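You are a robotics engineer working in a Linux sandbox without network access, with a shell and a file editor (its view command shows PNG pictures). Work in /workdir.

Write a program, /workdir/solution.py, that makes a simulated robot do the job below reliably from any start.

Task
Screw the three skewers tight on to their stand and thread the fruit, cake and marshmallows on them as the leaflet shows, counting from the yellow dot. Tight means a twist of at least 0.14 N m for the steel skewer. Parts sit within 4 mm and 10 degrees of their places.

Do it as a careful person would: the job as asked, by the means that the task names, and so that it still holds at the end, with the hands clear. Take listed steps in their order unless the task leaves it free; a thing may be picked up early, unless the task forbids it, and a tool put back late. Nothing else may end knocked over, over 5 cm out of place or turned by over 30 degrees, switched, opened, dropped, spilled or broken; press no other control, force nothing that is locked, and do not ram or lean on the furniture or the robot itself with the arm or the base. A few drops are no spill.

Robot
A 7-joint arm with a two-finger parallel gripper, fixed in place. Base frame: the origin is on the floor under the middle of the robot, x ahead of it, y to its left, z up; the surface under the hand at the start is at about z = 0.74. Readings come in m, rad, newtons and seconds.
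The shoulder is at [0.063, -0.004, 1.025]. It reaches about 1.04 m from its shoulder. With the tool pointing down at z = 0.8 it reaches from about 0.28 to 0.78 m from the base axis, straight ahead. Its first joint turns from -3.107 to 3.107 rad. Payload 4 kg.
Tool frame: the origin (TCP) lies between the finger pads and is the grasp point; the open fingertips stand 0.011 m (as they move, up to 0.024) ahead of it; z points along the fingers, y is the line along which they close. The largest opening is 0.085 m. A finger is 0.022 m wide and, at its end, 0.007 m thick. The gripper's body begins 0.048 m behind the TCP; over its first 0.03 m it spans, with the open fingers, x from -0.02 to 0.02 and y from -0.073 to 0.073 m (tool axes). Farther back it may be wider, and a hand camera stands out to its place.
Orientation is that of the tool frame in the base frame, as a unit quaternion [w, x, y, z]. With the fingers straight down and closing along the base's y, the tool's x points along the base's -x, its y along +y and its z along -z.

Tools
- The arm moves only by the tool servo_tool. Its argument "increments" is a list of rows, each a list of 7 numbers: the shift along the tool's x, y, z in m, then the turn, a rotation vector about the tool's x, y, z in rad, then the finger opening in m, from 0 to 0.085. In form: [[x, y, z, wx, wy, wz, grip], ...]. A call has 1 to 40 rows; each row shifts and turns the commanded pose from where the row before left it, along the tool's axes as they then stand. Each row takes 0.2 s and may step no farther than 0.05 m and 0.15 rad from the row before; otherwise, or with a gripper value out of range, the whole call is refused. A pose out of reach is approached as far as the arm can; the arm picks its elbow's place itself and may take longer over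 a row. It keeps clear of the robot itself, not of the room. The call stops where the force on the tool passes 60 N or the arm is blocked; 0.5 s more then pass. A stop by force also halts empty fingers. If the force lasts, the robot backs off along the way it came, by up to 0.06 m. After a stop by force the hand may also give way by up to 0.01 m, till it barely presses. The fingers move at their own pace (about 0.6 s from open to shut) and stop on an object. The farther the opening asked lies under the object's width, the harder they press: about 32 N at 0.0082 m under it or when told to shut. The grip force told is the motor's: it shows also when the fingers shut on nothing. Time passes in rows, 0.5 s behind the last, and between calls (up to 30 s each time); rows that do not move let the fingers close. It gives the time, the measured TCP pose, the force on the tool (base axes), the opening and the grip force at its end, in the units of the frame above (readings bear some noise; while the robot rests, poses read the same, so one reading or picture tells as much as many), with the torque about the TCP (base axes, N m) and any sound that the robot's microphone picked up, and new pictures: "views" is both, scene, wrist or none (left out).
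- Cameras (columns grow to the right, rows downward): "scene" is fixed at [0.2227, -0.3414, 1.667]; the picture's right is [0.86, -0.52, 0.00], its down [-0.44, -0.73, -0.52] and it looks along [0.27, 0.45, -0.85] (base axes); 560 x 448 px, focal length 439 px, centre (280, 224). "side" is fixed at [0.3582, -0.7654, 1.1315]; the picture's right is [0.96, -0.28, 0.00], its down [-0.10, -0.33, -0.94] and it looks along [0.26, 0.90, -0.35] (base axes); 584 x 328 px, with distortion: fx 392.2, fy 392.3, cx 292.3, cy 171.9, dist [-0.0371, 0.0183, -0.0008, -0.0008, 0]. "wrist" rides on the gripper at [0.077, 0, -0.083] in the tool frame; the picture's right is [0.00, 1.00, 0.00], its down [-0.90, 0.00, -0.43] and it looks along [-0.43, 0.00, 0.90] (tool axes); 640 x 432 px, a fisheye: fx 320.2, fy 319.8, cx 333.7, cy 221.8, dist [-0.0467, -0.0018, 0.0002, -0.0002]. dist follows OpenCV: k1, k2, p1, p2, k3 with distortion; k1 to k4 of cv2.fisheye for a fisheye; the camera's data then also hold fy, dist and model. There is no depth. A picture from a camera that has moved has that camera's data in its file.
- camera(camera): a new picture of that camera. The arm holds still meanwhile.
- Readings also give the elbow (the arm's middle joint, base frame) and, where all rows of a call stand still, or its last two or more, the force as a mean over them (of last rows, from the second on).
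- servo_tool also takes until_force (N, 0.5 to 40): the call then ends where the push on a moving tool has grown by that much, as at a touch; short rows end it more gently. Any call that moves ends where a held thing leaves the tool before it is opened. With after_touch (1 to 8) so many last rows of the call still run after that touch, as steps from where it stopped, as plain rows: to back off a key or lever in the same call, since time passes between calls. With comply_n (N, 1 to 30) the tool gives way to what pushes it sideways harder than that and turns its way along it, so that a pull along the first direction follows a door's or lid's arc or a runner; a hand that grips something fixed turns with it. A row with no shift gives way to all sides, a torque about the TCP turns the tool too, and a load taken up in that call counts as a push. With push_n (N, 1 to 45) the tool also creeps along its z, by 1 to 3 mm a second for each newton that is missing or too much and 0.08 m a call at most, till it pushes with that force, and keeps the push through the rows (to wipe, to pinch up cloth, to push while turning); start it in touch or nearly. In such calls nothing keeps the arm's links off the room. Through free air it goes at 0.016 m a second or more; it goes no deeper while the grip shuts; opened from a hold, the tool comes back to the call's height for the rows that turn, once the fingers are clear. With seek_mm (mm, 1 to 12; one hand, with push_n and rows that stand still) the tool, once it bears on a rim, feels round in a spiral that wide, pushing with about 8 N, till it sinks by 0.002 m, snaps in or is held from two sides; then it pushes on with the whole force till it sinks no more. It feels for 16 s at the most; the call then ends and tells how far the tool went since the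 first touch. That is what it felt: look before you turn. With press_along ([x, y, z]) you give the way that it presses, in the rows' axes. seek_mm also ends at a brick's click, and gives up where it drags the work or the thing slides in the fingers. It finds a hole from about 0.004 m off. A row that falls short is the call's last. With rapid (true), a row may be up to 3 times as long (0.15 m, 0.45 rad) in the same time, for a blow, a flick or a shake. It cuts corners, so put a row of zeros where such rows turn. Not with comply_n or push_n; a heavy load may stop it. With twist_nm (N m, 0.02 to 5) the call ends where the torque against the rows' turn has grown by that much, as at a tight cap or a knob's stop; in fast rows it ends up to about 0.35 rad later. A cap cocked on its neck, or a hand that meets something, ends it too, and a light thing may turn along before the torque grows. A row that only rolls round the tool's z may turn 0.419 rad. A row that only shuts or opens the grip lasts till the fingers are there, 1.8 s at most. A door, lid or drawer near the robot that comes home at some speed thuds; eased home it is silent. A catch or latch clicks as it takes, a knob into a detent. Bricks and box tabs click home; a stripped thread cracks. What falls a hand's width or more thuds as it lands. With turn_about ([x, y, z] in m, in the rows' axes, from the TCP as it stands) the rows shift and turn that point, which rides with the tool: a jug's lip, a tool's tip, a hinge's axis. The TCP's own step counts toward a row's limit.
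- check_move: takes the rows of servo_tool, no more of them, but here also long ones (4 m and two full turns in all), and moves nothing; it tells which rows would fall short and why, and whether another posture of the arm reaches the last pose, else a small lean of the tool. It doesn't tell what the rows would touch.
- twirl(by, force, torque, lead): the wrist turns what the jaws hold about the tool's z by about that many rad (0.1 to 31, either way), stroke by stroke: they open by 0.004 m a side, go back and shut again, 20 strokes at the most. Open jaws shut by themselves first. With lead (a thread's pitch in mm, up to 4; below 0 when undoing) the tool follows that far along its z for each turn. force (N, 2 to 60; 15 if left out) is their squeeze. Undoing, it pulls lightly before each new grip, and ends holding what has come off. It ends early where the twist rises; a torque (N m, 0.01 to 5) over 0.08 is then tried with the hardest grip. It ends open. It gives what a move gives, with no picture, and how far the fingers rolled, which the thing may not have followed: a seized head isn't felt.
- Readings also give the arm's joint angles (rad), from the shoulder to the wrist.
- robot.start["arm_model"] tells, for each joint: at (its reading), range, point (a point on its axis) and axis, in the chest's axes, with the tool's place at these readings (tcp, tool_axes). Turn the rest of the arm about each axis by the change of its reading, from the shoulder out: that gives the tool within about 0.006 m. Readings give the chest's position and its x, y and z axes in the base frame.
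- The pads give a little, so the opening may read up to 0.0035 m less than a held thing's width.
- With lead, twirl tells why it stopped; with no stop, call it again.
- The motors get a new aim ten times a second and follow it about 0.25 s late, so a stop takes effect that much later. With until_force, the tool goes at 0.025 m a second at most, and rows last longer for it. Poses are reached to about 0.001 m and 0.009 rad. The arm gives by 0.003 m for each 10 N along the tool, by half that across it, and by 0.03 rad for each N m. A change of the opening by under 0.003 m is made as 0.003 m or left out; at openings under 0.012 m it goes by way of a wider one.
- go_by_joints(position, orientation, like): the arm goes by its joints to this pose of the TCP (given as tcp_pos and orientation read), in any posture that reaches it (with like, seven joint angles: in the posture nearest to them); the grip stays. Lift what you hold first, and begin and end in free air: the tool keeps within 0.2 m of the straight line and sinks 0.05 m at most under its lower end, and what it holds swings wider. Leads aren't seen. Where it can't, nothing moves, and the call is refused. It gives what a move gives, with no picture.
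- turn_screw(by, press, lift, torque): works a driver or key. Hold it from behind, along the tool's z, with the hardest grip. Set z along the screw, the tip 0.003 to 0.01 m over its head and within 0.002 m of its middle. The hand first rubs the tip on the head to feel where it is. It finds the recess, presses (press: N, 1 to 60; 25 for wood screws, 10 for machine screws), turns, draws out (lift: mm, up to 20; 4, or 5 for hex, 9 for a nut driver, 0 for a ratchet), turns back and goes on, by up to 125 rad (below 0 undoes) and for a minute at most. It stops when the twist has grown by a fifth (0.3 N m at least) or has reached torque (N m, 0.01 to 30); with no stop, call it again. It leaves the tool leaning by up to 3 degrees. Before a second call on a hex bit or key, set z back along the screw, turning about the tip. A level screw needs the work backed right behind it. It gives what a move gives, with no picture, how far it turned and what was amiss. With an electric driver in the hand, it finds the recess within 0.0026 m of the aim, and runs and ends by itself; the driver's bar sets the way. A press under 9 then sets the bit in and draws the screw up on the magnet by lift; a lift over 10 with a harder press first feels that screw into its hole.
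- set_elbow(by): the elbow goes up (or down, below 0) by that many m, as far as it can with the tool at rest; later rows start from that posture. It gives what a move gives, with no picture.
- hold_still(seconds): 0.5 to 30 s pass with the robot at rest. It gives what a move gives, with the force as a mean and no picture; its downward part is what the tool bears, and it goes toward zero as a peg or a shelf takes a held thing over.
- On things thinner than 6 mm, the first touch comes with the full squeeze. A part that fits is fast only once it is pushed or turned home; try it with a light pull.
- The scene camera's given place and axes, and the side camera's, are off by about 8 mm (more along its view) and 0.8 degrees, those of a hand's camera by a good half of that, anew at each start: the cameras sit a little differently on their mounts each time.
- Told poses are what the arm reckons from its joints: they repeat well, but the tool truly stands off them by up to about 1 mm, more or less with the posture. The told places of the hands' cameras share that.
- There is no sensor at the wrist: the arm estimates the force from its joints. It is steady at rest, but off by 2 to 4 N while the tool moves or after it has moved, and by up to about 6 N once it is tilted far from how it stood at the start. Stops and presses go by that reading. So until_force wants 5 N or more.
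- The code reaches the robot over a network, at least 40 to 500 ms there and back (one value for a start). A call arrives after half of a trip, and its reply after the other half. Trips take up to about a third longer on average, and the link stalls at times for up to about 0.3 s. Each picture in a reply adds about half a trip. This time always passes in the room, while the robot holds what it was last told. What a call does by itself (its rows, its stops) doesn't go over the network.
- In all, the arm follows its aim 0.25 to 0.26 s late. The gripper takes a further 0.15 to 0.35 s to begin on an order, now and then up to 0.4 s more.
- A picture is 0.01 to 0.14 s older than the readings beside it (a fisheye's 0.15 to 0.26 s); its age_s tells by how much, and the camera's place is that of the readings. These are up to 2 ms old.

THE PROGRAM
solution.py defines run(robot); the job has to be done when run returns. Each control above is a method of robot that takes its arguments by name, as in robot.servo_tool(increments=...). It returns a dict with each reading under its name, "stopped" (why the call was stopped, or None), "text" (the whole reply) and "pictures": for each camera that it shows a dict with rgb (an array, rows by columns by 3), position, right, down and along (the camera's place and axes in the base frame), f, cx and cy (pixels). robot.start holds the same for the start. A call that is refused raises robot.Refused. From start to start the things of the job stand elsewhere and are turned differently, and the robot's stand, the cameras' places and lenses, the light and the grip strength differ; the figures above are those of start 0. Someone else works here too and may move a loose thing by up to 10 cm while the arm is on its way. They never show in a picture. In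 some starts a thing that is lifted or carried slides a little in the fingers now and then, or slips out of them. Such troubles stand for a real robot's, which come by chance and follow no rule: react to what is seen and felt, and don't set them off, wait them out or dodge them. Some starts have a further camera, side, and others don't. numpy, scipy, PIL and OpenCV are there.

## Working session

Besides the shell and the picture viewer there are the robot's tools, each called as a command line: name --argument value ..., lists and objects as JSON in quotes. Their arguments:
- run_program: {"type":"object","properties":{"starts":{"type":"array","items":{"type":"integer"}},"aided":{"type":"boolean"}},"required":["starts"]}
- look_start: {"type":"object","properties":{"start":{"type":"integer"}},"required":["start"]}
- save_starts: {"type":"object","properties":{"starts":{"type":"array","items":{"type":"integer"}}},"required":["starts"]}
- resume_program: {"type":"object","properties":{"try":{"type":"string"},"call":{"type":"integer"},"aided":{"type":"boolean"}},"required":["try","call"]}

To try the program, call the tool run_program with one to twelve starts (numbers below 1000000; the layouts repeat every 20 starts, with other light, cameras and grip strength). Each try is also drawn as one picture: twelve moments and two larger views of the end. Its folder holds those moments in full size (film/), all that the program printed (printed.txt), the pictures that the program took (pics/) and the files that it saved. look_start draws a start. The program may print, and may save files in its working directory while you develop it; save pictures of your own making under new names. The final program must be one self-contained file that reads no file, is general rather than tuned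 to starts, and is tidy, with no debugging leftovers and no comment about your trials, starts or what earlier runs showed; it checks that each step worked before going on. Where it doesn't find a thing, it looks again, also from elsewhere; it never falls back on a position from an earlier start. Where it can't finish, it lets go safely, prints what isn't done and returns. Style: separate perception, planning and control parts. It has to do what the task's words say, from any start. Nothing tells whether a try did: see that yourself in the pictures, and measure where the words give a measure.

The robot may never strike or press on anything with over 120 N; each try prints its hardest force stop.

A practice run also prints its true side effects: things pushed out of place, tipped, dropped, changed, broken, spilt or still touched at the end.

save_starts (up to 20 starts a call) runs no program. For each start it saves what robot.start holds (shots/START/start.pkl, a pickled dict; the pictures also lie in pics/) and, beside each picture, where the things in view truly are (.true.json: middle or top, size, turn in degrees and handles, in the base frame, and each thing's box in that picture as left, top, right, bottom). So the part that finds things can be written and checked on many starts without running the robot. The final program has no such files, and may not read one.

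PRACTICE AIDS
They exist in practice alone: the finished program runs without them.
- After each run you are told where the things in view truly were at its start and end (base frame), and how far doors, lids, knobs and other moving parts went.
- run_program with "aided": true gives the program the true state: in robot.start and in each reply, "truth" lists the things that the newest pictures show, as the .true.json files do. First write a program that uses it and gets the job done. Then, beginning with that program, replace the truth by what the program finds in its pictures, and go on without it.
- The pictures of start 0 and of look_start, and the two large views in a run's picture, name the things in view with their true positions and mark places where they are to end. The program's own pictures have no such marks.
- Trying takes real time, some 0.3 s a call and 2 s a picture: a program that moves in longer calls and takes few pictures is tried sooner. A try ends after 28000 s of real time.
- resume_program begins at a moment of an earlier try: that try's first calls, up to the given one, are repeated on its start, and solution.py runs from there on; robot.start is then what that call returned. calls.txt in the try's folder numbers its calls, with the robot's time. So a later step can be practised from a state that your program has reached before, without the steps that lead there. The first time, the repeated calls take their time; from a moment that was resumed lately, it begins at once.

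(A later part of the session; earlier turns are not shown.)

```bash
cd /workdir && cat src/b2_things.py src/b3_food.py
```

```text
class Chart:
    """The table seen from straight above: for each material, the share of views that show it."""

    CELL, CORNER, SHAPE = 0.002, np.array([0.28, -0.9]), (380, 900)

    def __init__(self, views, level):
        cells = np.indices(self.SHAPE).transpose(1, 2, 0)
        self.points = points = np.dstack([self.place(cells), np.full(self.SHAPE, level)])
        self.votes = np.zeros((len(PALETTE), *self.SHAPE), np.float32)
        self.light = np.zeros(self.SHAPE, np.float32)
        for view in views:
            pixels = view.project(points).astype(np.float32)
            height = view.pose.p[2] - level
            steep = height / np.linalg.norm(points - view.pose.p, axis=-1)
            weight = view.read(view.open, pixels) * (steep > 0.55) * steep ** 10 / height ** 2
            materials = cv2.remap(view.materials, pixels, None, cv2.INTER_NEAREST)
            self.votes += weight * (materials == np.arange(len(PALETTE))[:, None, None])
            self.light += weight * view.read(view.colours[..., 2], pixels)
        total = self.votes.sum(0)
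        self.votes /= total + 1e-9
        self.light /= total + 1e-9
        self.seen = total > 0
        self.on_table = np.zeros(self.SHAPE, np.uint8)
        table = cv2.findNonZero(self.thick(self.share("table") > 0.7, 0.04).astype(np.uint8))
        if table is not None:
            cv2.fillConvexPoly(self.on_table, cv2.convexHull(table), 1)

    def place(self, cells):
        return self.CORNER + self.CELL * np.asarray(cells)

    def read(self, image, points):
        cells = (np.asarray(points)[..., :2] - self.CORNER) / self.CELL
        return ndimage.map_coordinates(image, np.moveaxis(cells, -1, 0), order=1, output=np.float32)

    def share(self, material):
        return self.votes[list(PALETTE).index(material)]

    def disc(self, width):
        return cv2.getStructuringElement(cv2.MORPH_ELLIPSE, (int(width / self.CELL) | 1,) * 2)

    def thick(self, mask, thinnest):
        return cv2.morphologyEx(mask.astype(np.uint8), cv2.MORPH_OPEN, self.disc(thinnest)) > 0

    def patches(self, mask, thinnest):
        """The places (n, 2) of each connected patch of a mask, once its thin parts are gone."""
        labels, count = ndimage.label(self.thick(mask, thinnest))
        return [self.place(np.argwhere(labels == k + 1)) for k in range(count)]

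    def spots(self, image, least, allowed):
        """Places where an image is bright over about a piece's size, the plainest first."""
        inner, outer = (cv2.filter2D(image, -1, disc / disc.sum())
                        for disc in (self.disc(0.022), self.disc(0.064)))
        merit = (inner - outer) * allowed
        cells, found = np.indices(self.SHAPE).transpose(1, 2, 0), []
        while merit.max() > least and len(found) < 12:
            best = np.unravel_index(np.argmax(merit), self.SHAPE)
            merit[np.linalg.norm(cells - best, axis=-1) < 0.024 / self.CELL] = 0
            found.append(self.place(best))
        return found

    def covered(self, solid, margin):
        """The cells that a solid stands on."""
        flat = replace(solid, half=(*solid.half[:2], 1.0))
        return flat.distance(self.points) < margin


def rectangle(places):
    """Middle, half sizes and turn of the least rectangle round some places; its y is the long way."""
    middle, sides, angle = cv2.minAreaRect(np.float32(places * 1000))
    angle = np.radians(angle) + (np.pi / 2 if sides[0] > sides[1] else 0.0)
    return np.array(middle) / 1000, np.sort(sides) / 2000, angle


class Stand:
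    """The tray with three studs. Its frame lies on the table; the yellow dot is at its +y end."""

    material = "grey"
    HALF, CORNER, TOP = (0.055, 0.130), 0.030, 0.016
    DOT, DOT_RADIUS = np.array([-0.030, 0.108, 0.0163]), 0.010
    STUDS = np.array([(0.0, y, 0.016) for y in (0.080, 0.0, -0.080)])
    STUD_HEIGHT, STUD_RADIUS = 0.011, 0.0033

    def __init__(self, pose):
        self.pose = pose
        self.bare = np.ones(len(self.STUDS), bool)
        self.stacks = [[] for _ in self.STUDS]
        corners = lathe([(self.CORNER, self.TOP)], np.subtract(self.HALF, self.CORNER))
        self.rim = evenly(corners, np.linalg.norm(np.roll(corners, -1, 0) - corners, axis=1), 0.008)

    def contours(self, view, pose):
        points, directions = pose.apply(self.rim[0]), self.rim[1] @ pose.R.T
        far = (np.cross(directions, UP) * (view.pose.p - points)).sum(1) < 0.02
        studs = [circle(pose @ Pose(stud + self.STUD_HEIGHT * UP), self.STUD_RADIUS, 12)
                 for stud in self.STUDS[self.bare]]
        dot = circle(pose @ Pose(self.DOT), self.DOT_RADIUS, 48)
        return [], [(points[far], directions[far]), dot, *studs]

    def seat(self, number, height=0.0):
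        """The pose at some height over a stud's foot, with the stand's axes."""
        return self.pose @ Pose(self.STUDS[number] + height * UP)

    def filled(self, number, layers=None):
        """How high over its stud's foot a skewer's knob and pieces reach."""
        return SKEWER.KNOB_HEIGHT + sum(food.height for food in self.stacks[number][:layers])

    def place_of(self, number, layer, food):
        return self.seat(number, self.filled(number, layer) + food.height / 2)

    def load(self):
        """The kinds and poses of all that the stand carries."""
        return ([(SKEWER, self.seat(k)) for k in np.flatnonzero(~self.bare)]
                + [(food, self.place_of(k, layer, food))
                   for k, stack in enumerate(self.stacks) for layer, food in enumerate(stack)])

    def tray(self):
        return Solid(self.pose @ Pose(self.TOP / 2 * UP), (*self.HALF, self.TOP / 2), self.CORNER)

    def solids(self):
        studs = [cylinder(self.seat(k).p, self.seat(k, self.STUD_HEIGHT).p, 0.004)
                 for k in np.flatnonzero(self.bare)]
        return [self.tray(), *studs, *(solid for kind, pose in self.load() for solid in kind.solids(pose))]

    def confirm(self, views, leeway=0.003):
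        """Fits the stand to new views; tells whether they show it at or near its place."""
        pose, agreement = fit_pose(self, self.pose, views, (leeway, leeway, 1e-4, 1e-4, 1e-4, 4 * leeway),
                                   (6, 4, 3, 2, 2))
        if agreement > 0.35:
            self.pose = pose
        return agreement > 0.35

    def dot_pixel(self, view, reach=2.0):
        """The middle of the yellow blob that lies within so many of its radii of the dot's place."""
        dot = self.pose @ Pose(self.DOT)
        size = self.DOT_RADIUS * view.sharpness(dot.p)
        if not size or not view.shows(circle(dot, 1.5 * self.DOT_RADIUS, 8)[0]).all():
            return None
        yellow = view.mask("pineapple", "cake", "board") & (view.colours[..., 2] > -0.45)
        _, _, stats, middles = cv2.connectedComponentsWithStats(yellow)
        misses = np.linalg.norm(middles - view.project(dot.p), axis=1)
        misses[np.abs(stats[:, cv2.CC_STAT_AREA] / (np.pi * size ** 2) - 1) > 0.6] = np.inf
        return middles[np.argmin(misses)] if misses.min() < reach * size else None

    def add(self, kind, number):
        if kind is SKEWER:
            self.bare[number] = False
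        else:
            self.stacks[number].append(kind)

    def find_next(self, food, number, view):
        """The piece that a view shows on top of a stack; None if it is not there."""
        place = self.place_of(number, None, food)
        seen = best_of([Thing.fit(food, place @ Pose(np.zeros(3), about(2, yaw)), [view],
                                  (0.002, 0.002, 0.001, 0.01, 0.01, 0.3)) for yaw in (0.0, 0.3, -0.3)])
        return seen if seen.score > 0.45 and seen.share([view]) > 0.6 else None

    def follow(self, views):
        """Finds the stand again in views of the whole table, wherever it now is."""
        if not self.confirm(views) and (found := Stand.find(views, self.pose.p[2])):
            self.pose = found.pose
        return self.confirm(views)

    @classmethod
    def find(cls, views, level):
        chart = Chart(views, level + cls.TOP)
        dots = [patch.mean(0) for patch in chart.patches(chart.share("pineapple") > 0.4, 0.008)]
        dark = (chart.share("grey") > 0.5) & (chart.light < -0.25)
        for patch in chart.patches(ndimage.binary_fill_holes(dark) & chart.on_table, 0.05):
            middle, half, angle = rectangle(patch)
            if np.abs(half - cls.HALF).max() < 0.015:
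                for yaw in (angle, angle + np.pi):
                    pose = Pose(np.array([*middle, level]), about(2, yaw))
                    if any(np.linalg.norm(dot - pose.apply(cls.DOT)[:2]) < 0.016 for dot in dots):
                        return cls(pose)
        return None


MOUNT_DOUBT = np.repeat([0.004, 0.006], 3)


def mount_pose(error):
    return Pose(error[:3], turn(error[3:6]))


def calibrate_on_dot(stand, views):
    """Moves the stand to where the views' rays to its dot meet; gives the mount's error, roughly."""
    sightings = [(view, pixel) for view in views if (pixel := stand.dot_pixel(view)) is not None]
    if len(sightings) < 3:
        return np.zeros(6)

    def misses(unknowns):
        for view, _ in sightings:
            view.pose = view.told @ mount_pose(unknowns)
        return np.concatenate([(view.project(unknowns[6:]) - pixel) / 0.3 for view, pixel in sightings]
                              + [unknowns[:6] / MOUNT_DOUBT])

    dot = stand.pose.apply(stand.DOT)
    found = least_squares(misses, np.concatenate([np.zeros(6), dot]), x_scale=0.001, loss="soft_l1").x
    stand.pose = stand.pose.shifted(found[6:] - dot)
    return found[:6]


def calibrate(stand, views):
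    """Finds the camera's true place on the hand and the stand's pose; tells how well they fit."""
    level, error = stand.pose.p[2], calibrate_on_dot(stand, views)
    if abs(stand.pose.p[2] - level) < 0.007:
        stand.pose.p[2] = level
    stiffness = 0.1 / np.square([1, 1, 1e-5, 1e-5, 1e-5, 1, *MOUNT_DOUBT])
    for reach in (4, 3, 2, 2, 1.5, 1.5):
        for view in views:
            view.settle(mount_pose(error))
        found = match_edges(stand, stand.pose, views, reach)
        rows = [np.hstack([edges.pose_rows(stand.pose.p),
                           -edges.pose_rows(view.pose.p) @ np.kron(np.eye(2), view.pose.R)])
                for view, edges in found]
        step = robust_step(np.vstack(rows), np.concatenate([e.offsets for _, e in found]),
                           np.concatenate([e.weights for _, e in found]), reach / 3, stiffness,
                           np.concatenate([np.zeros(6), -error]))
        stand.pose, error = stand.pose.nudged(step[:6]), error + step[6:]
    return mount_pose(error), np.concatenate([e.agreement() for _, e in found]).mean()


def rounded(radius, height, edge):
    """Rings of a cylinder with rounded edges."""
    return [(radius - edge * (1 - np.cos(a)), side * (height / 2 - edge * (1 - np.sin(a))))
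            for side in (1, -1) for a in np.linspace(0, np.pi / 2, 4)]


class Food:
    """A kind of piece: a body with a hole along its z. The jaws squeeze it by a little."""

    HOLE = 0.004

    def __init__(self, name, material, rings, core, squeeze):
        self.name, self.material, self.squeeze = name, material, squeeze
        self.points = lathe(rings, (core, core))
        self.corner, top = np.max(rings, 0)
        self.width, self.height = 2 * (self.corner + core), 2 * top
        self.square = core > 0
        self.belly = [z for radius, z in rings if radius == self.corner]
        self.has_top = len(self.belly) == 1
        self.slope = 0.2 * self.has_top

    def hole_rims(self, view, pose):
        """The hole's near rim, and what shows of its far rim through the hole."""
        eye = pose.local(view.pose.p)
        top = np.sign(eye[2]) * self.height / 2
        if abs(eye[2] - top) < 0.35 * np.linalg.norm(eye):
            return []
        near, (far, directions) = (circle(pose @ Pose(z * UP), self.HOLE, 12) for z in (top, -top))
        through = pose.local(far) + (eye - pose.local(far)) * 2 * top / (eye[2] + top)
        shown = np.linalg.norm(through[:, :2], axis=1) < self.HOLE - 2.5 / view.focal[0] * np.linalg.norm(eye)
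        return [near, (far[shown], directions[shown])]

    def contours(self, view, pose):
        return [outline(view, pose.apply(self.points))], self.hole_rims(view, pose)

    def colour_share(self, view, pose):
        """How much of the body's place in a view has this kind's colour; None if it is hidden."""
        points = pose.p + 0.7 * (outline(view, pose.apply(self.points), 20)[0] - pose.p)
        shown = view.shows(points)
        if shown.mean() < 0.7:
            return None
        return view.read(view.mask(self.material), view.project(points))[shown].mean()

    def hole_darkness(self, view, pose):
        """How much darker the hole's place is than the face round it; None if it faces away."""
        rims = self.hole_rims(view, pose)
        if not rims:
            return None
        rim = rims[0][0]
        inner, outer = (view.read(view.colours[..., 2], view.project(rim.mean(0) + k * (rim - rim.mean(0))))
                        for k in (0.5, 1.6))
        return np.median(outer) - np.median(inner)

    def score(self, pose, views, agreement):
        darkness = [d for view in views if (d := self.hole_darkness(view, pose)) is not None]
        return agreement + 0.3 * (np.clip(np.mean(darkness) / 0.4, -0.5, 1) if darkness else 0.3)

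    def solids(self, pose):
        return [Solid(pose, (self.width / 2, self.width / 2, self.height / 2), self.corner, 0.003)]

    def shape(self):
        """Balls that fill the body."""
        x, z = self.width / 2 - 0.009, self.height / 2 - 0.009
        x *= 1.0 if self.square else 0.8
        return np.vstack([balls(0.009, (-x, x), (-x, x), (-z, z)), [(0, 0, 0, self.height / 2)]])

    def resting(self, place, level):
        """Poses in which a piece may rest at a place: upright, on its side, or in some odd way."""
        upright = [about(2, yaw) for yaw in np.radians([0, 30, 60] if self.square else [0])]
        azimuths = np.arange(0, 2 * np.pi, np.pi / 6)
        lying = [about(2, azimuth) @ about(1, np.pi / 2 + self.slope)
                 for azimuth in azimuths[:12 if self.has_top else 6]]
        odd = [about(2, azimuth) @ about(1, 0.5) @ R for azimuth in azimuths[::2] for R in upright]
        odd += [about(0, np.pi)] * self.has_top
        return [[Pose(np.array([*place, level - (self.points @ R[2]).min()]), R) for R in group]
                for group in (upright, lying, odd)]


FOODS = {food.name: food for food in (
    Food("cake", "cake", rounded(0.0040, 0.026, 0.002), 0.0100, 0.0012),
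    Food("pineapple", "pineapple", rounded(0.0090, 0.020, 0.003), 0.0065, 0.0010),
    Food("melon", "melon", rounded(0.0157, 0.022, 0.003), 0.0, 0.0014),
    Food("marshmallow", "grey", rounded(0.0144, 0.026, 0.004), 0.0, 0.0013),
    Food("strawberry", "strawberry", [(0.0115, -0.014), (0.0143, -0.010), (0.0153, -0.004), (0.0143, 0.003),
                                      (0.0122, 0.009), (0.0088, 0.014)], 0.0, 0.0011))}


class Skewer:
    """A steel rod on a round knob. Its frame is at the knob's foot, with z toward the tip."""

    name, material = "skewer", "grey"
    square, has_top, slope = False, True, 0.093
    KNOB_RADIUS, KNOB_HEIGHT, ROD_RADIUS, LENGTH = 0.015, 0.020, 0.0024, 0.162
    points = np.vstack([lathe(rounded(KNOB_RADIUS, KNOB_HEIGHT, 0.001)) + KNOB_HEIGHT / 2 * UP, LENGTH * UP])

    def rod_edges(self, view, pose):
        middle = pose.apply(np.arange(0.030, self.LENGTH - 0.014, 0.005)[:, None] * UP)
        aside = self.ROD_RADIUS * unit(np.cross(pose.axis, middle - view.pose.p))
        return [(middle + side * aside, np.tile(pose.axis, (len(middle), 1))) for side in (1, -1)]

    def contours(self, view, pose):
        return [outline(view, pose.apply(self.points[:-1])), *self.rod_edges(view, pose)], []

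    def colour_share(self, view, pose):
        """How much of the rod, which mirrors its surroundings, stands out from both sides; None if it is hidden."""
        (left, _), (right, _) = self.rod_edges(view, pose)
        points = left + np.array([-1.0, 2.0, 0.0, 0.25, 0.5, 0.75, 1.0])[:, None, None] * (right - left)
        shown = view.shows(points).all(0)
        if shown.mean() < 0.3:
            return None
        colours = view.read(view.colours, view.project(points))
        contrast = (np.abs(colours[2:, None] - colours[:2]) @ (2, 2, 1)).min(1).max(0)
        return np.mean(contrast[shown] > 0.2)

    def score(self, pose, views, agreement):
        return agreement

    def solids(self, pose):
        foot, neck, tip = pose.apply(np.outer([0, self.KNOB_HEIGHT, self.LENGTH], UP))
        return [cylinder(foot, neck, self.KNOB_RADIUS), cylinder(neck, tip, self.ROD_RADIUS)]

    def shape(self):
        knob = lathe([(self.KNOB_RADIUS - 0.005, z) for z in (0.005, 0.015)], count=8)
        return np.vstack([np.column_stack([knob, np.full(len(knob), 0.005)]),
                          chain(self.ROD_RADIUS, self.KNOB_HEIGHT * UP, (self.LENGTH - 0.002) * UP, 16)])

    def lying(self, knob, azimuth, level_at):
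        """The pose in which it lies with the middle of its knob over a place."""
        middle = np.array([*knob, level_at(knob) + self.KNOB_RADIUS])
        spans = np.linspace(0.03, self.LENGTH - self.KNOB_HEIGHT / 2, 12)
        slope = max((level_at(knob + span * heading(azimuth)[:2]) + 0.001 - middle[2]) / span for span in spans)
        axis = unit(heading(azimuth) + slope * UP)
        return Pose(middle - self.KNOB_HEIGHT / 2 * axis, frame_along(axis, UP))


SKEWER = Skewer()
```

```bash
cd /workdir && cat src/b4_scene.py src/c_plan1.py
```

```text
@dataclass(eq=False)
class Thing:
    """A piece or a skewer, and the views that show it there; the score tells how well it fits them."""
    kind: object
    pose: Pose
    score: float = 0.0
    views: tuple = ()

    @classmethod
    def fit(cls, kind, pose, views, freedom, reaches=(4, 3, 2, 2), axes=np.eye(3)):
        pose, agreement = fit_pose(kind, pose, views, freedom, reaches, axes)
        return cls(kind, pose, kind.score(pose, views, agreement), tuple(views))

    def solids(self):
        return self.kind.solids(self.pose)

    def share(self, views):
        """How much of its place has its colour; not a number if no view shows that place."""
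        shares = [self.kind.colour_share(view, self.pose) for view in views if view.sharpness(self.pose.p)]
        shares = [share for share in shares if share is not None]
        return np.mean(shares) if shares else np.nan


def best_of(things):
    return max(things, key=lambda thing: thing.score)


def find_in_hand(held, view):
    """Where a view shows the held piece, in the tool's frame; None if it is not between the pads."""
    kind, tool = held.kind, view.tool
    seen = Thing.fit(kind, tool @ held.pose, [view], (0.001, 0.002, 0.001, 0.03, 0.02, 0.03), (4, 3, 2, 2), tool.R)
    if seen.score < 0.85:
        slides = [(x, 0, z) for x in (-0.006, 0, 0.006) for z in (-0.006, 0, 0.006)]
        for slide, roll in itertools.product(slides, (0.0, 0.15, -0.15, 0.35, -0.35)):
            guess = tool @ Pose(held.pose.p + slide, about(1, roll) @ held.pose.R)
            slid = Thing.fit(kind, guess, [view], (0.003, 0.002, 0.003, 0.05, 0.1, 0.05), (8, 5, 3, 2, 2), tool.R)
            slid.score -= 0.08 + 10 * np.linalg.norm(tool.local(slid.pose.p) - held.pose.p) + 0.3 * abs(roll)
            seen = best_of([seen, slid])
    if seen.score < 0.3 or not seen.share([view]) > 0.6:
        return None
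    return Thing(kind, tool.inverse() @ seen.pose, seen.score)


class Clutter:
    """What else stands at the back of the table. It counts as tall wherever the views show no table."""

    HEIGHT = 0.30

    def __init__(self, chart, stand):
        depth, level = chart.points[..., 0], stand.pose.p[2]
        other = (chart.share("table") + chart.share("board") < 0.3) & (chart.seen | (depth > 0.9))
        other &= (np.maximum.accumulate(chart.on_table, axis=0) > 0) & ~chart.covered(stand.tray(), 0.01)
        other = chart.thick(~chart.thick(~other, 0.016), 0.055)
        blocked = ndimage.binary_propagation(other & (depth > 0.83), mask=other)
        blocked[-1] = True
        self.chart, self.top = chart, level + self.HEIGHT
        self.field = chart.CELL * (ndimage.distance_transform_edt(~blocked) - 2.0 * blocked)
        places = chart.points[blocked]
        low, high = np.array([*places.min(0)[:2], level]), np.array([*places.max(0)[:2], self.top])
        self.pose, self.half = Pose((low + high) / 2), (high - low) / 2

    def distance(self, points):
        return _corner_distance(self.chart.read(self.field, points), points[..., 2] - self.top, 0.0)


def slab(top):
    """The table, or the table with all that lies flat on it."""
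    return Solid(Pose(np.array([0.8, 0.0, top - 0.1])), (0.6, 1.2, 0.1))


TABLE = 0.74
BACKDROP = Solid(Pose(np.array([1.02, 0.0, TABLE])), (0.2, 1.2, 0.28))     # stands in for clutter not yet seen


class Scene:
    """What the views tell of the table: the boards, the loose pieces and skewers, and the clutter."""

    BOARD_HEIGHT = 0.012
    RESTS = ((0.001, 0.005, 0.0), (0.001, 0.03, 0.02), (0.008, 0.5, 0.06))  # leeway in z and tilt; doubt

    def __init__(self, stand, views, wanted):
        """Wanted tells how many things of each kind still lie about."""
        self.stand, self.views, self.level = stand, views, stand.pose.p[2]
        self.chart = chart = Chart(views, self.level + self.BOARD_HEIGHT)
        self.boards = list(self.find_boards())
        self.clutter = Clutter(chart, stand)
        self.free = (cv2.erode(chart.on_table, chart.disc(0.024)) > 0) & (self.clutter.field > 0.018)
        self.things = []
        found = [thing for kind, count in wanted.items() if count
                 for thing in (self.find_skewers() if kind is SKEWER else self.find_pieces(kind))]
        for thing in sorted(found, key=lambda thing: -thing.score):
            if len(self.loose(thing.kind)) < wanted[thing.kind] and not self.taken(thing):
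                self.things.append(thing)

    def loose(self, kind):
        return [thing for thing in self.things if thing.kind is kind]

    def supports(self):
        return [slab(self.level), *self.boards, self.stand.tray()]

    def obstacles(self, but=None):
        """All but the supports."""
        return [self.clutter, *self.stand.solids()[1:],
                *(solid for thing in self.things if thing is not but for solid in thing.solids())]

    def solids(self, but=None):
        return self.supports() + self.obstacles(but)

    def level_at(self, place):
        """The height of the top that lies under a place."""
        point = np.array([*place[:2], self.level + 0.006])
        return max([self.level] + [solid.pose.p[2] + solid.half[2] for solid in self.supports()
                                   if solid.distance(point) < 0])

    def taken(self, thing):
        """Tells whether another thing already fills much of a thing's place."""
        inside = thing.pose.apply(thing.kind.shape()[:, :3])
        return any(np.mean(solid.distance(inside) < 0.004) > 0.25 for other in self.things for solid in other.solids())

    def find_boards(self):
        chart = self.chart
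        for patch in chart.patches((chart.share("board") > 0.5) & chart.on_table, 0.014):
            middle, half, angle = rectangle(patch)
            if half[0] > 0.05 and len(patch) * chart.CELL ** 2 > 2.4 * half.prod():
                yield Solid(Pose(np.array([*middle, self.level + self.BOARD_HEIGHT / 2]), about(2, angle)),
                            (*half, self.BOARD_HEIGHT / 2), 0.01)

    def find_skewers(self):
        """Looks round each steel-grey spot for a thin line that leads away from it."""
        chart, tray = self.chart, self.stand.tray()
        steel = chart.share("grey") * (~chart.covered(tray, 0.008) | chart.covered(tray, -0.008) & (chart.light > -0.2))
        azimuths, spans = np.radians(np.arange(0, 360, 1.5)), np.linspace(0.022, 0.130, 28)
        ways = np.column_stack([np.cos(azimuths), np.sin(azimuths)])[:, None]
        blobs = cv2.morphologyEx(cv2.morphologyEx(steel, cv2.MORPH_CLOSE, chart.disc(0.006)),
                                 cv2.MORPH_OPEN, chart.disc(0.014))
        for knob in chart.spots(blobs, 0.15, self.free):
            line, left, right = (chart.read(steel, knob + spans[:, None] * ways + side * ways[..., ::-1] * (1, -1))
                                 for side in (0.0, 0.008, -0.008))
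            merit = np.percentile(np.clip(line - np.maximum(left, right), 0, 0.7), [15, 30, 50, 70], axis=1).mean(0)
            if merit.max() > 0.1:
                pose = SKEWER.lying(knob, azimuths[np.argmax(merit)], self.level_at)
                skewer = self.fit_skewer(pose, best_views(self.views, pose.apply(0.04 * UP), 4))
                skewer.score += merit.max()
                if skewer.score > 0.45 and skewer.share(skewer.views) > 0.5:
                    yield skewer

    def fit_skewer(self, pose, views):
        """Fits a skewer freely, and once more where it rests on what lies under it."""
        seen = Thing.fit(SKEWER, pose, views, (0.01, 0.01, 0.003, 0.1, 0.1, 0.1), (6, 4, 3, 2))
        knob, axis = seen.pose.apply(SKEWER.KNOB_HEIGHT / 2 * UP), seen.pose.axis
        pose = SKEWER.lying(knob[:2], np.arctan2(axis[1], axis[0]), self.level_at)
        resting = Thing.fit(SKEWER, pose, views, (0.005, 0.005, 1e-4, 1e-3, 1e-3, 0.05), (3, 2, 2))
        return resting if resting.score > seen.score - 0.08 else seen

    def find_pieces(self, food):
        image = self.chart.share(food.material)
        if food.material == "grey":
            image = image * (self.chart.light > -0.1)
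        for place in self.chart.spots(image, 0.3, self.free):
            views = best_views(self.views, np.array([*place, self.level_at(place) + 0.013]), 4)
            piece = self.fit_piece(food, place, views)
            if piece.score > 0.5 and piece.share(views) > 0.5:
                yield piece

    def fit_piece(self, food, place, views, reaches=(4, 3, 2, 2)):
        """Tries the poses in which a piece may rest, and keeps the one that the views bear out best."""
        best = Thing(food, Pose(np.array([*place, self.level])))
        for poses, (rise, tilt, doubt) in zip(food.resting(place, self.level_at(place)), self.RESTS):
            if best.score < 1.15 - 3 * doubt:
                for pose in poses:
                    piece = Thing.fit(food, pose, views, (0.01, 0.01, rise, tilt, tilt, 1.0), reaches)
                    piece.score -= doubt
                    best = best_of([best, piece])
        return best

    def missing(self, view):
        """The loose things whose places a view shows to be empty."""
        return [thing for thing in self.things
                if view.sharpness(thing.pose.p) > 1000 and thing.share([view]) < 0.15]

    def refine(self, thing, view):
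        """Fits a thing again with a view from close by; tells whether it is still about there."""
        near = Thing.fit(thing.kind, thing.pose, [view], (0.02, 0.02, 0.001, 0.01, 0.01, 0.3), (10, 6, 4, 2))
        stayed = np.linalg.norm(near.pose.p - thing.pose.p) < 0.005
        views = [view, *thing.views[:2 * stayed]]
        if thing.kind is SKEWER:
            seen = self.fit_skewer(near.pose, views)
        else:
            seen = self.fit_piece(thing.kind, near.pose.p[:2], views, (6, 4, 3, 2, 2))
        if seen.score < (0.15 if thing.kind is SKEWER else 0.5) or seen.share([view]) < 0.6:
            return False
        thing.pose, thing.views = seen.pose, seen.views
        return True

    def clearings(self, count=5):
        """Roomy places on the bare table, at an easy reach."""
        chart = self.chart
        bare = (chart.share("table") > 0.5) & self.free
        for thing in self.things:
            for *place, radius in moved(thing.pose, thing.kind.shape()):
                bare &= np.linalg.norm(chart.points[..., :2] - place[:2], axis=-1) > radius
        room = chart.CELL * ndimage.distance_transform_edt(np.pad(bare, 1))[1:-1, 1:-1]
        reach = np.linalg.norm(chart.points[..., :2], axis=-1)
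        merit = np.where(room > 0.03, np.minimum(room, 0.11) - 0.8 * (reach - 0.57) ** 2, -1)
        for _ in range(count):
            place = chart.points.reshape(-1, 3)[np.argmax(merit), :2]
            merit[np.linalg.norm(chart.points[..., :2] - place, axis=-1) < 0.08] = -1
            yield place


# ======================================================================================
# Planning
# ======================================================================================

class Kinematics:
    """The arm as a chain of turning joints, with its inverse in closed form."""

    SWIVELS = np.array([0.0, 0.35, -0.35, 0.7, -0.7])

    def __init__(self, start):
        model, chest = start["arm_model"], np.array(start["chest axes"])
        self.readings = np.array(model["at"])
        self.limits = np.array(model["range"])
        self.points = start["chest position"] + np.array([*model["point"], model["tcp"]]) @ chest
        self.axes = unit(np.array(model["axis"]) @ chest)
        self.tool = (np.array(model["tool_axes"]) @ chest).T
        (upright,), (self.upright_tool,) = self.forward(np.zeros((1, 7)))
        self.shoulder = np.array([*upright[0, :2], upright[1, 2]])
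        self.upper, self.fore, self.hand = np.diff(upright[[1, 3, 5, 7], 2])

    def forward(self, q):
        """Places of the seven joints and the TCP, and the tool's axes, for rows of angles."""
        R = np.eye(3)
        places = [np.tile(self.points[0], (len(q), 1))]
        for j in range(7):
            R = R @ turn((q[:, [j]] - self.readings[j]) * self.axes[j])
            places.append(places[-1] + R @ (self.points[j + 1] - self.points[j]))
        return np.stack(places, 1), R @ self.tool

    def pose(self, q):
        places, R = self.forward(q[None])
        return Pose(places[0, -1], R[0])

    def postures(self, p, R):
        """Elbow-up joint angles (..., 10, 7) for tool poses, and their room to the joints' ends."""
        p, R = p[..., None, :], R[..., None, :, :]
        d = p - self.hand * R[..., 2] - self.shoulder
        cos4 = ((d * d).sum(-1) - self.upper ** 2 - self.fore ** 2) / (2 * self.upper * self.fore)
        q4, q3 = np.broadcast_arrays(np.arccos(np.clip(cos4, -1, 1)), self.SWIVELS)
        out, up = self.fore * np.sin(q4), self.upper + self.fore * np.cos(q4)
        ahead, aside = out * np.cos(q3), -out * np.sin(q3)
        q2 = np.arccos(np.clip(d[..., 2] / np.hypot(ahead, up), -1, 1)) - np.arctan2(ahead, up)
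        q1 = wrap(np.arctan2(d[..., 1], d[..., 0])
                  - np.arctan2(aside, ahead * np.cos(q2) + up * np.sin(q2)))
        forearm = about(2, q1) @ about(1, q2) @ about(2, -q3) @ about(1, q4)
        W = np.swapaxes(forearm, -1, -2) @ R @ self.upright_tool.T
        q5 = -np.arctan2(W[..., 1, 2], W[..., 0, 2])
        q6 = np.arccos(np.clip(W[..., 2, 2], -1, 1))
        q7 = -np.arctan2(W[..., 2, 1], -W[..., 2, 0])
        arm = [q1, q2, q3, q4]
        q = np.concatenate([np.stack(arm + [q5, q6, q7], -1),
                            np.stack(arm + [wrap(q5 + np.pi), -q6, wrap(q7 + np.pi)], -1)], -2)
        return q, np.minimum(q - self.limits[:, 0], self.limits[:, 1] - q).min(-1)

    def strain(self, q):
        """How awkward postures are: near a joint's end, stretched, or with the elbow swung out."""
        room = np.minimum(q - self.limits[:, 0], self.limits[:, 1] - q)
        wanted = np.array([0.3, 0.3, 0.3, 0.25, 0.7, 0.3, 0.7])
        tight = 12 * np.maximum(1 - room / wanted, 0) ** 2
        stretched = 4 * np.maximum(0.7 - q[..., 3], 0)
        cost = (tight.sum(-1) + stretched + 1.5 * np.abs(q[..., 2])
                + 0.15 * (q[..., 4] ** 2 + q[..., 6] ** 2) + 2 * np.maximum(np.abs(q[..., 0]) - 1.4, 0))
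        return np.where((room.min(-1) > 0.04) & (q[..., 3] > 0.22), cost, np.inf)

    def ease(self, p, R):
        """Least strain along paths of tool poses (..., k, 3), and the postures (..., k, 7) that have it."""
        q = self.postures(p, R)[0]
        swing = np.abs(np.diff(q, axis=-3)).max(-1).sum(-2)
        cost = self.strain(q).max(-2) + np.maximum(swing - 0.8, 0) ** 2
        best = np.argmin(cost, -1)[..., None]
        return (np.take_along_axis(cost, best, -1)[..., 0],
                np.take_along_axis(q, best[..., None, None], -2)[..., 0, :])


def fingertip(opening):
    """How far the fingertips stand ahead of the TCP."""
    return np.sqrt(0.057 ** 2 - (opening / 2 - 0.006) ** 2) - 0.033


@cache
def pad_balls(opening):
    """Balls (x, y, z, radius; tool frame) that fill the two fingers."""
    y, z = opening / 2, fingertip(opening)
    side = np.vstack([
        balls(0.0005, (-0.0105, 0, 0.0105), (y + 0.0005, y + 0.0065), (z - 0.0005,)),
        balls(0.0035, (-0.0075, 0, 0.0075), (y + 0.0035,), z - np.linspace(0.0035, 0.034, 6)),
        balls(0.004, (-0.007, 0, 0.007), (y + 0.010,), z - np.linspace(0.010, 0.032, 4))])
    return np.vstack([side, side * (1, -1, 1, 1)])


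@cache
def body_balls(opening):
    """Balls that fill the rest of the hand: linkage, body, cable box, cameras and wrist."""
    y, z = opening / 2, fingertip(opening)
    crank = (0.060 + 0.07 * opening, -0.066 - 0.25 * opening)
    side = np.vstack(
        [chain(0.007, (x, y + 0.007, z - 0.044), (x, 0.015, -0.068), 4) for x in (-0.0125, 0, 0.0125)]
        + [chain(0.008, (x, y + 0.024, z - 0.048), (x, *crank), 5) for x in (-0.007, 0.007)]
        + [balls(0.013, (0,), (0.04,), (-0.078,))])
    ring = [(0.028 * np.cos(a), 0.028 * np.sin(a), -0.099, 0.011) for a in np.arange(10) * np.pi / 5]
    return np.vstack([
        side, side * (1, -1, 1, 1), ring,
        balls(0.008, (-0.012, 0, 0.012), (-0.012, 0, 0.012), (-0.056,)),
        balls(0.020, (0,), (-0.015, 0.015), (-0.075,)),
        balls(0.010, (-0.045,), (-0.010, 0.010), (-0.086, -0.099, -0.112)),
        balls(0.011, (0,), (-0.009, 0.009), (0,))[[0, 1] * 4]
        + np.repeat([(0.074, 0, -0.098, 0), (0.088, 0, -0.091, 0),
                     (0.079, 0, -0.108, 0), (0.093, 0, -0.101, 0)], 2, 0),
        chain(0.008, (0.040, 0, -0.122), (0.068, 0, -0.108), 4),
        balls(0.015, (0.050, 0.072), (-0.035, -0.012, 0.012, 0.035), (-0.150,)),
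        chain(0.041, (0, 0, -0.130), (0, 0, -0.190), 4),
        chain(0.050, (0, 0, -0.220), (0, 0, -0.280), 3),
        [(0, 0, -0.310, 0.065)]])


def hand_balls(opening):
    return np.vstack([pad_balls(opening), body_balls(opening)])


def gap(centres, radii, solids, enough=0.1):
    """Least distance from each set of balls (..., n, 3) to the solids, capped at enough."""
    flat = centres.reshape(-1, 3)
    radii = np.broadcast_to(radii, centres.shape[:-1]).ravel()
    least = np.full(len(flat), enough)
    for solid in solids:
        reach = np.abs(solid.pose.R) @ solid.half + enough
        near = np.flatnonzero(flat[:, 2] - radii < solid.pose.p[2] + reach[2])
        near = near[(np.abs(flat[near, :2] - solid.pose.p[:2]) < reach[:2] + radii[near, None]).all(1)]
        least[near] = np.minimum(least[near], solid.distance(flat[near]) - radii[near])
    return least.reshape(centres.shape[:-1]).min(-1)


def tool_gap(p, R, shape, solids, enough=0.1):
    """The gap of balls given in the tool frame, at one tool pose or a stack of them."""
    centres = p[..., None, :] + shape[:, :3] @ np.swapaxes(R, -1, -2)
    return gap(centres, shape[:, 3], solids, enough)


class Router:
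    """Finds ways in joint space that keep arm, hand and load clear of the solids."""

    MARGIN = 0.03

    def __init__(self, kinematics):
        self.kinematics = kinematics
        self.random = np.random.default_rng(0)

    def link_gaps(self, q, solids):
        places, _ = self.kinematics.forward(q)
        links = [np.linspace(places[:, a], places[:, b], 6, axis=1) for a, b in ((1, 3), (3, 5))]
        return gap(np.concatenate(links, 1), 0.06, solids, 2 * self.MARGIN)

    def gaps(self, q, shape, solids):
        places, R = self.kinematics.forward(q)
        hand = tool_gap(places[:, -1], R, shape, solids, 2 * self.MARGIN)
        column = np.linalg.norm(places[:, -1, :2] - self.kinematics.shoulder[:2], axis=1) - 0.22
        return np.minimum(np.minimum(hand, column), self.link_gaps(q, solids))

    def sweep(self, a, b):
        """Postures from a to b, so close that the hand moves about a centimetre between them."""
        coarse, _ = self.kinematics.forward(np.linspace(a, b, 6))
        travel = np.linalg.norm(np.diff(coarse[:, -1], axis=0), axis=1).sum()
        return np.linspace(a, b, 3 + int((travel + 0.1 * np.abs(b - a)[4:].max()) / 0.012))

    def detours(self, start, goal):
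        """Lists of postures to pass on the way, the plainest first."""
        yield []
        raise_arm = np.array([0, -1.0, 0, 0, 0, 0, 0])
        for by in (0.12, 0.25, 0.4, 0.6, 0.8):
            yield [(start + goal) / 2 + by * raise_arm]
            yield [start + by * raise_arm, goal + by * raise_arm]
            for share in (0.25, 0.75):
                yield [start + share * (goal - start) + by * raise_arm]
        for _ in range(120):
            yield [end + self.random.uniform(0.1, 0.7) * raise_arm + self.random.normal(0, 0.25, 7)
                   for end in (start, goal)]

    def route(self, start, goal, shape, solids):
        """Postures to go through, in legs that the arm takes straight; None if there is no way."""
        first, last = self.gaps(np.array([start, goal]), shape, solids)
        origin, target = self.kinematics.pose(start).p, self.kinematics.pose(goal).p
        low, high = self.kinematics.limits.T
        for passes in self.detours(start, goal):
            stops = [start, *(np.clip(q, low + 0.1, high - 0.1) for q in passes), goal]
            sweeps = [self.sweep(a, b) for a, b in zip(stops, stops[1:])]
            q = np.vstack(sweeps)
            tcp = self.kinematics.forward(q)[0][:, -1]
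            needed = np.minimum(first - 0.003 + 0.15 * np.linalg.norm(tcp - origin, axis=1),
                                last - 0.003 + 0.15 * np.linalg.norm(tcp - target, axis=1))
            if np.all(self.gaps(q, shape, solids) >= np.minimum(needed, self.MARGIN)):
                return [q for sweep in sweeps for q in self.legs(sweep)]
        return None

    def legs(self, sweep):
        """Splits a sweep until the TCP neither strays nor sinks much within a leg."""
        tcp = self.kinematics.forward(sweep)[0][:, -1]
        strays = np.linalg.norm(tcp - np.linspace(tcp[0], tcp[-1], len(tcp)), axis=1).max()
        sinks = min(tcp[0, 2], tcp[-1, 2]) - tcp[:, 2].min()
        if strays < 0.12 and sinks < 0.025:
            return [sweep[-1]]
        middle = len(sweep) // 2
        return self.legs(sweep[:middle + 1]) + self.legs(sweep[middle:])
```

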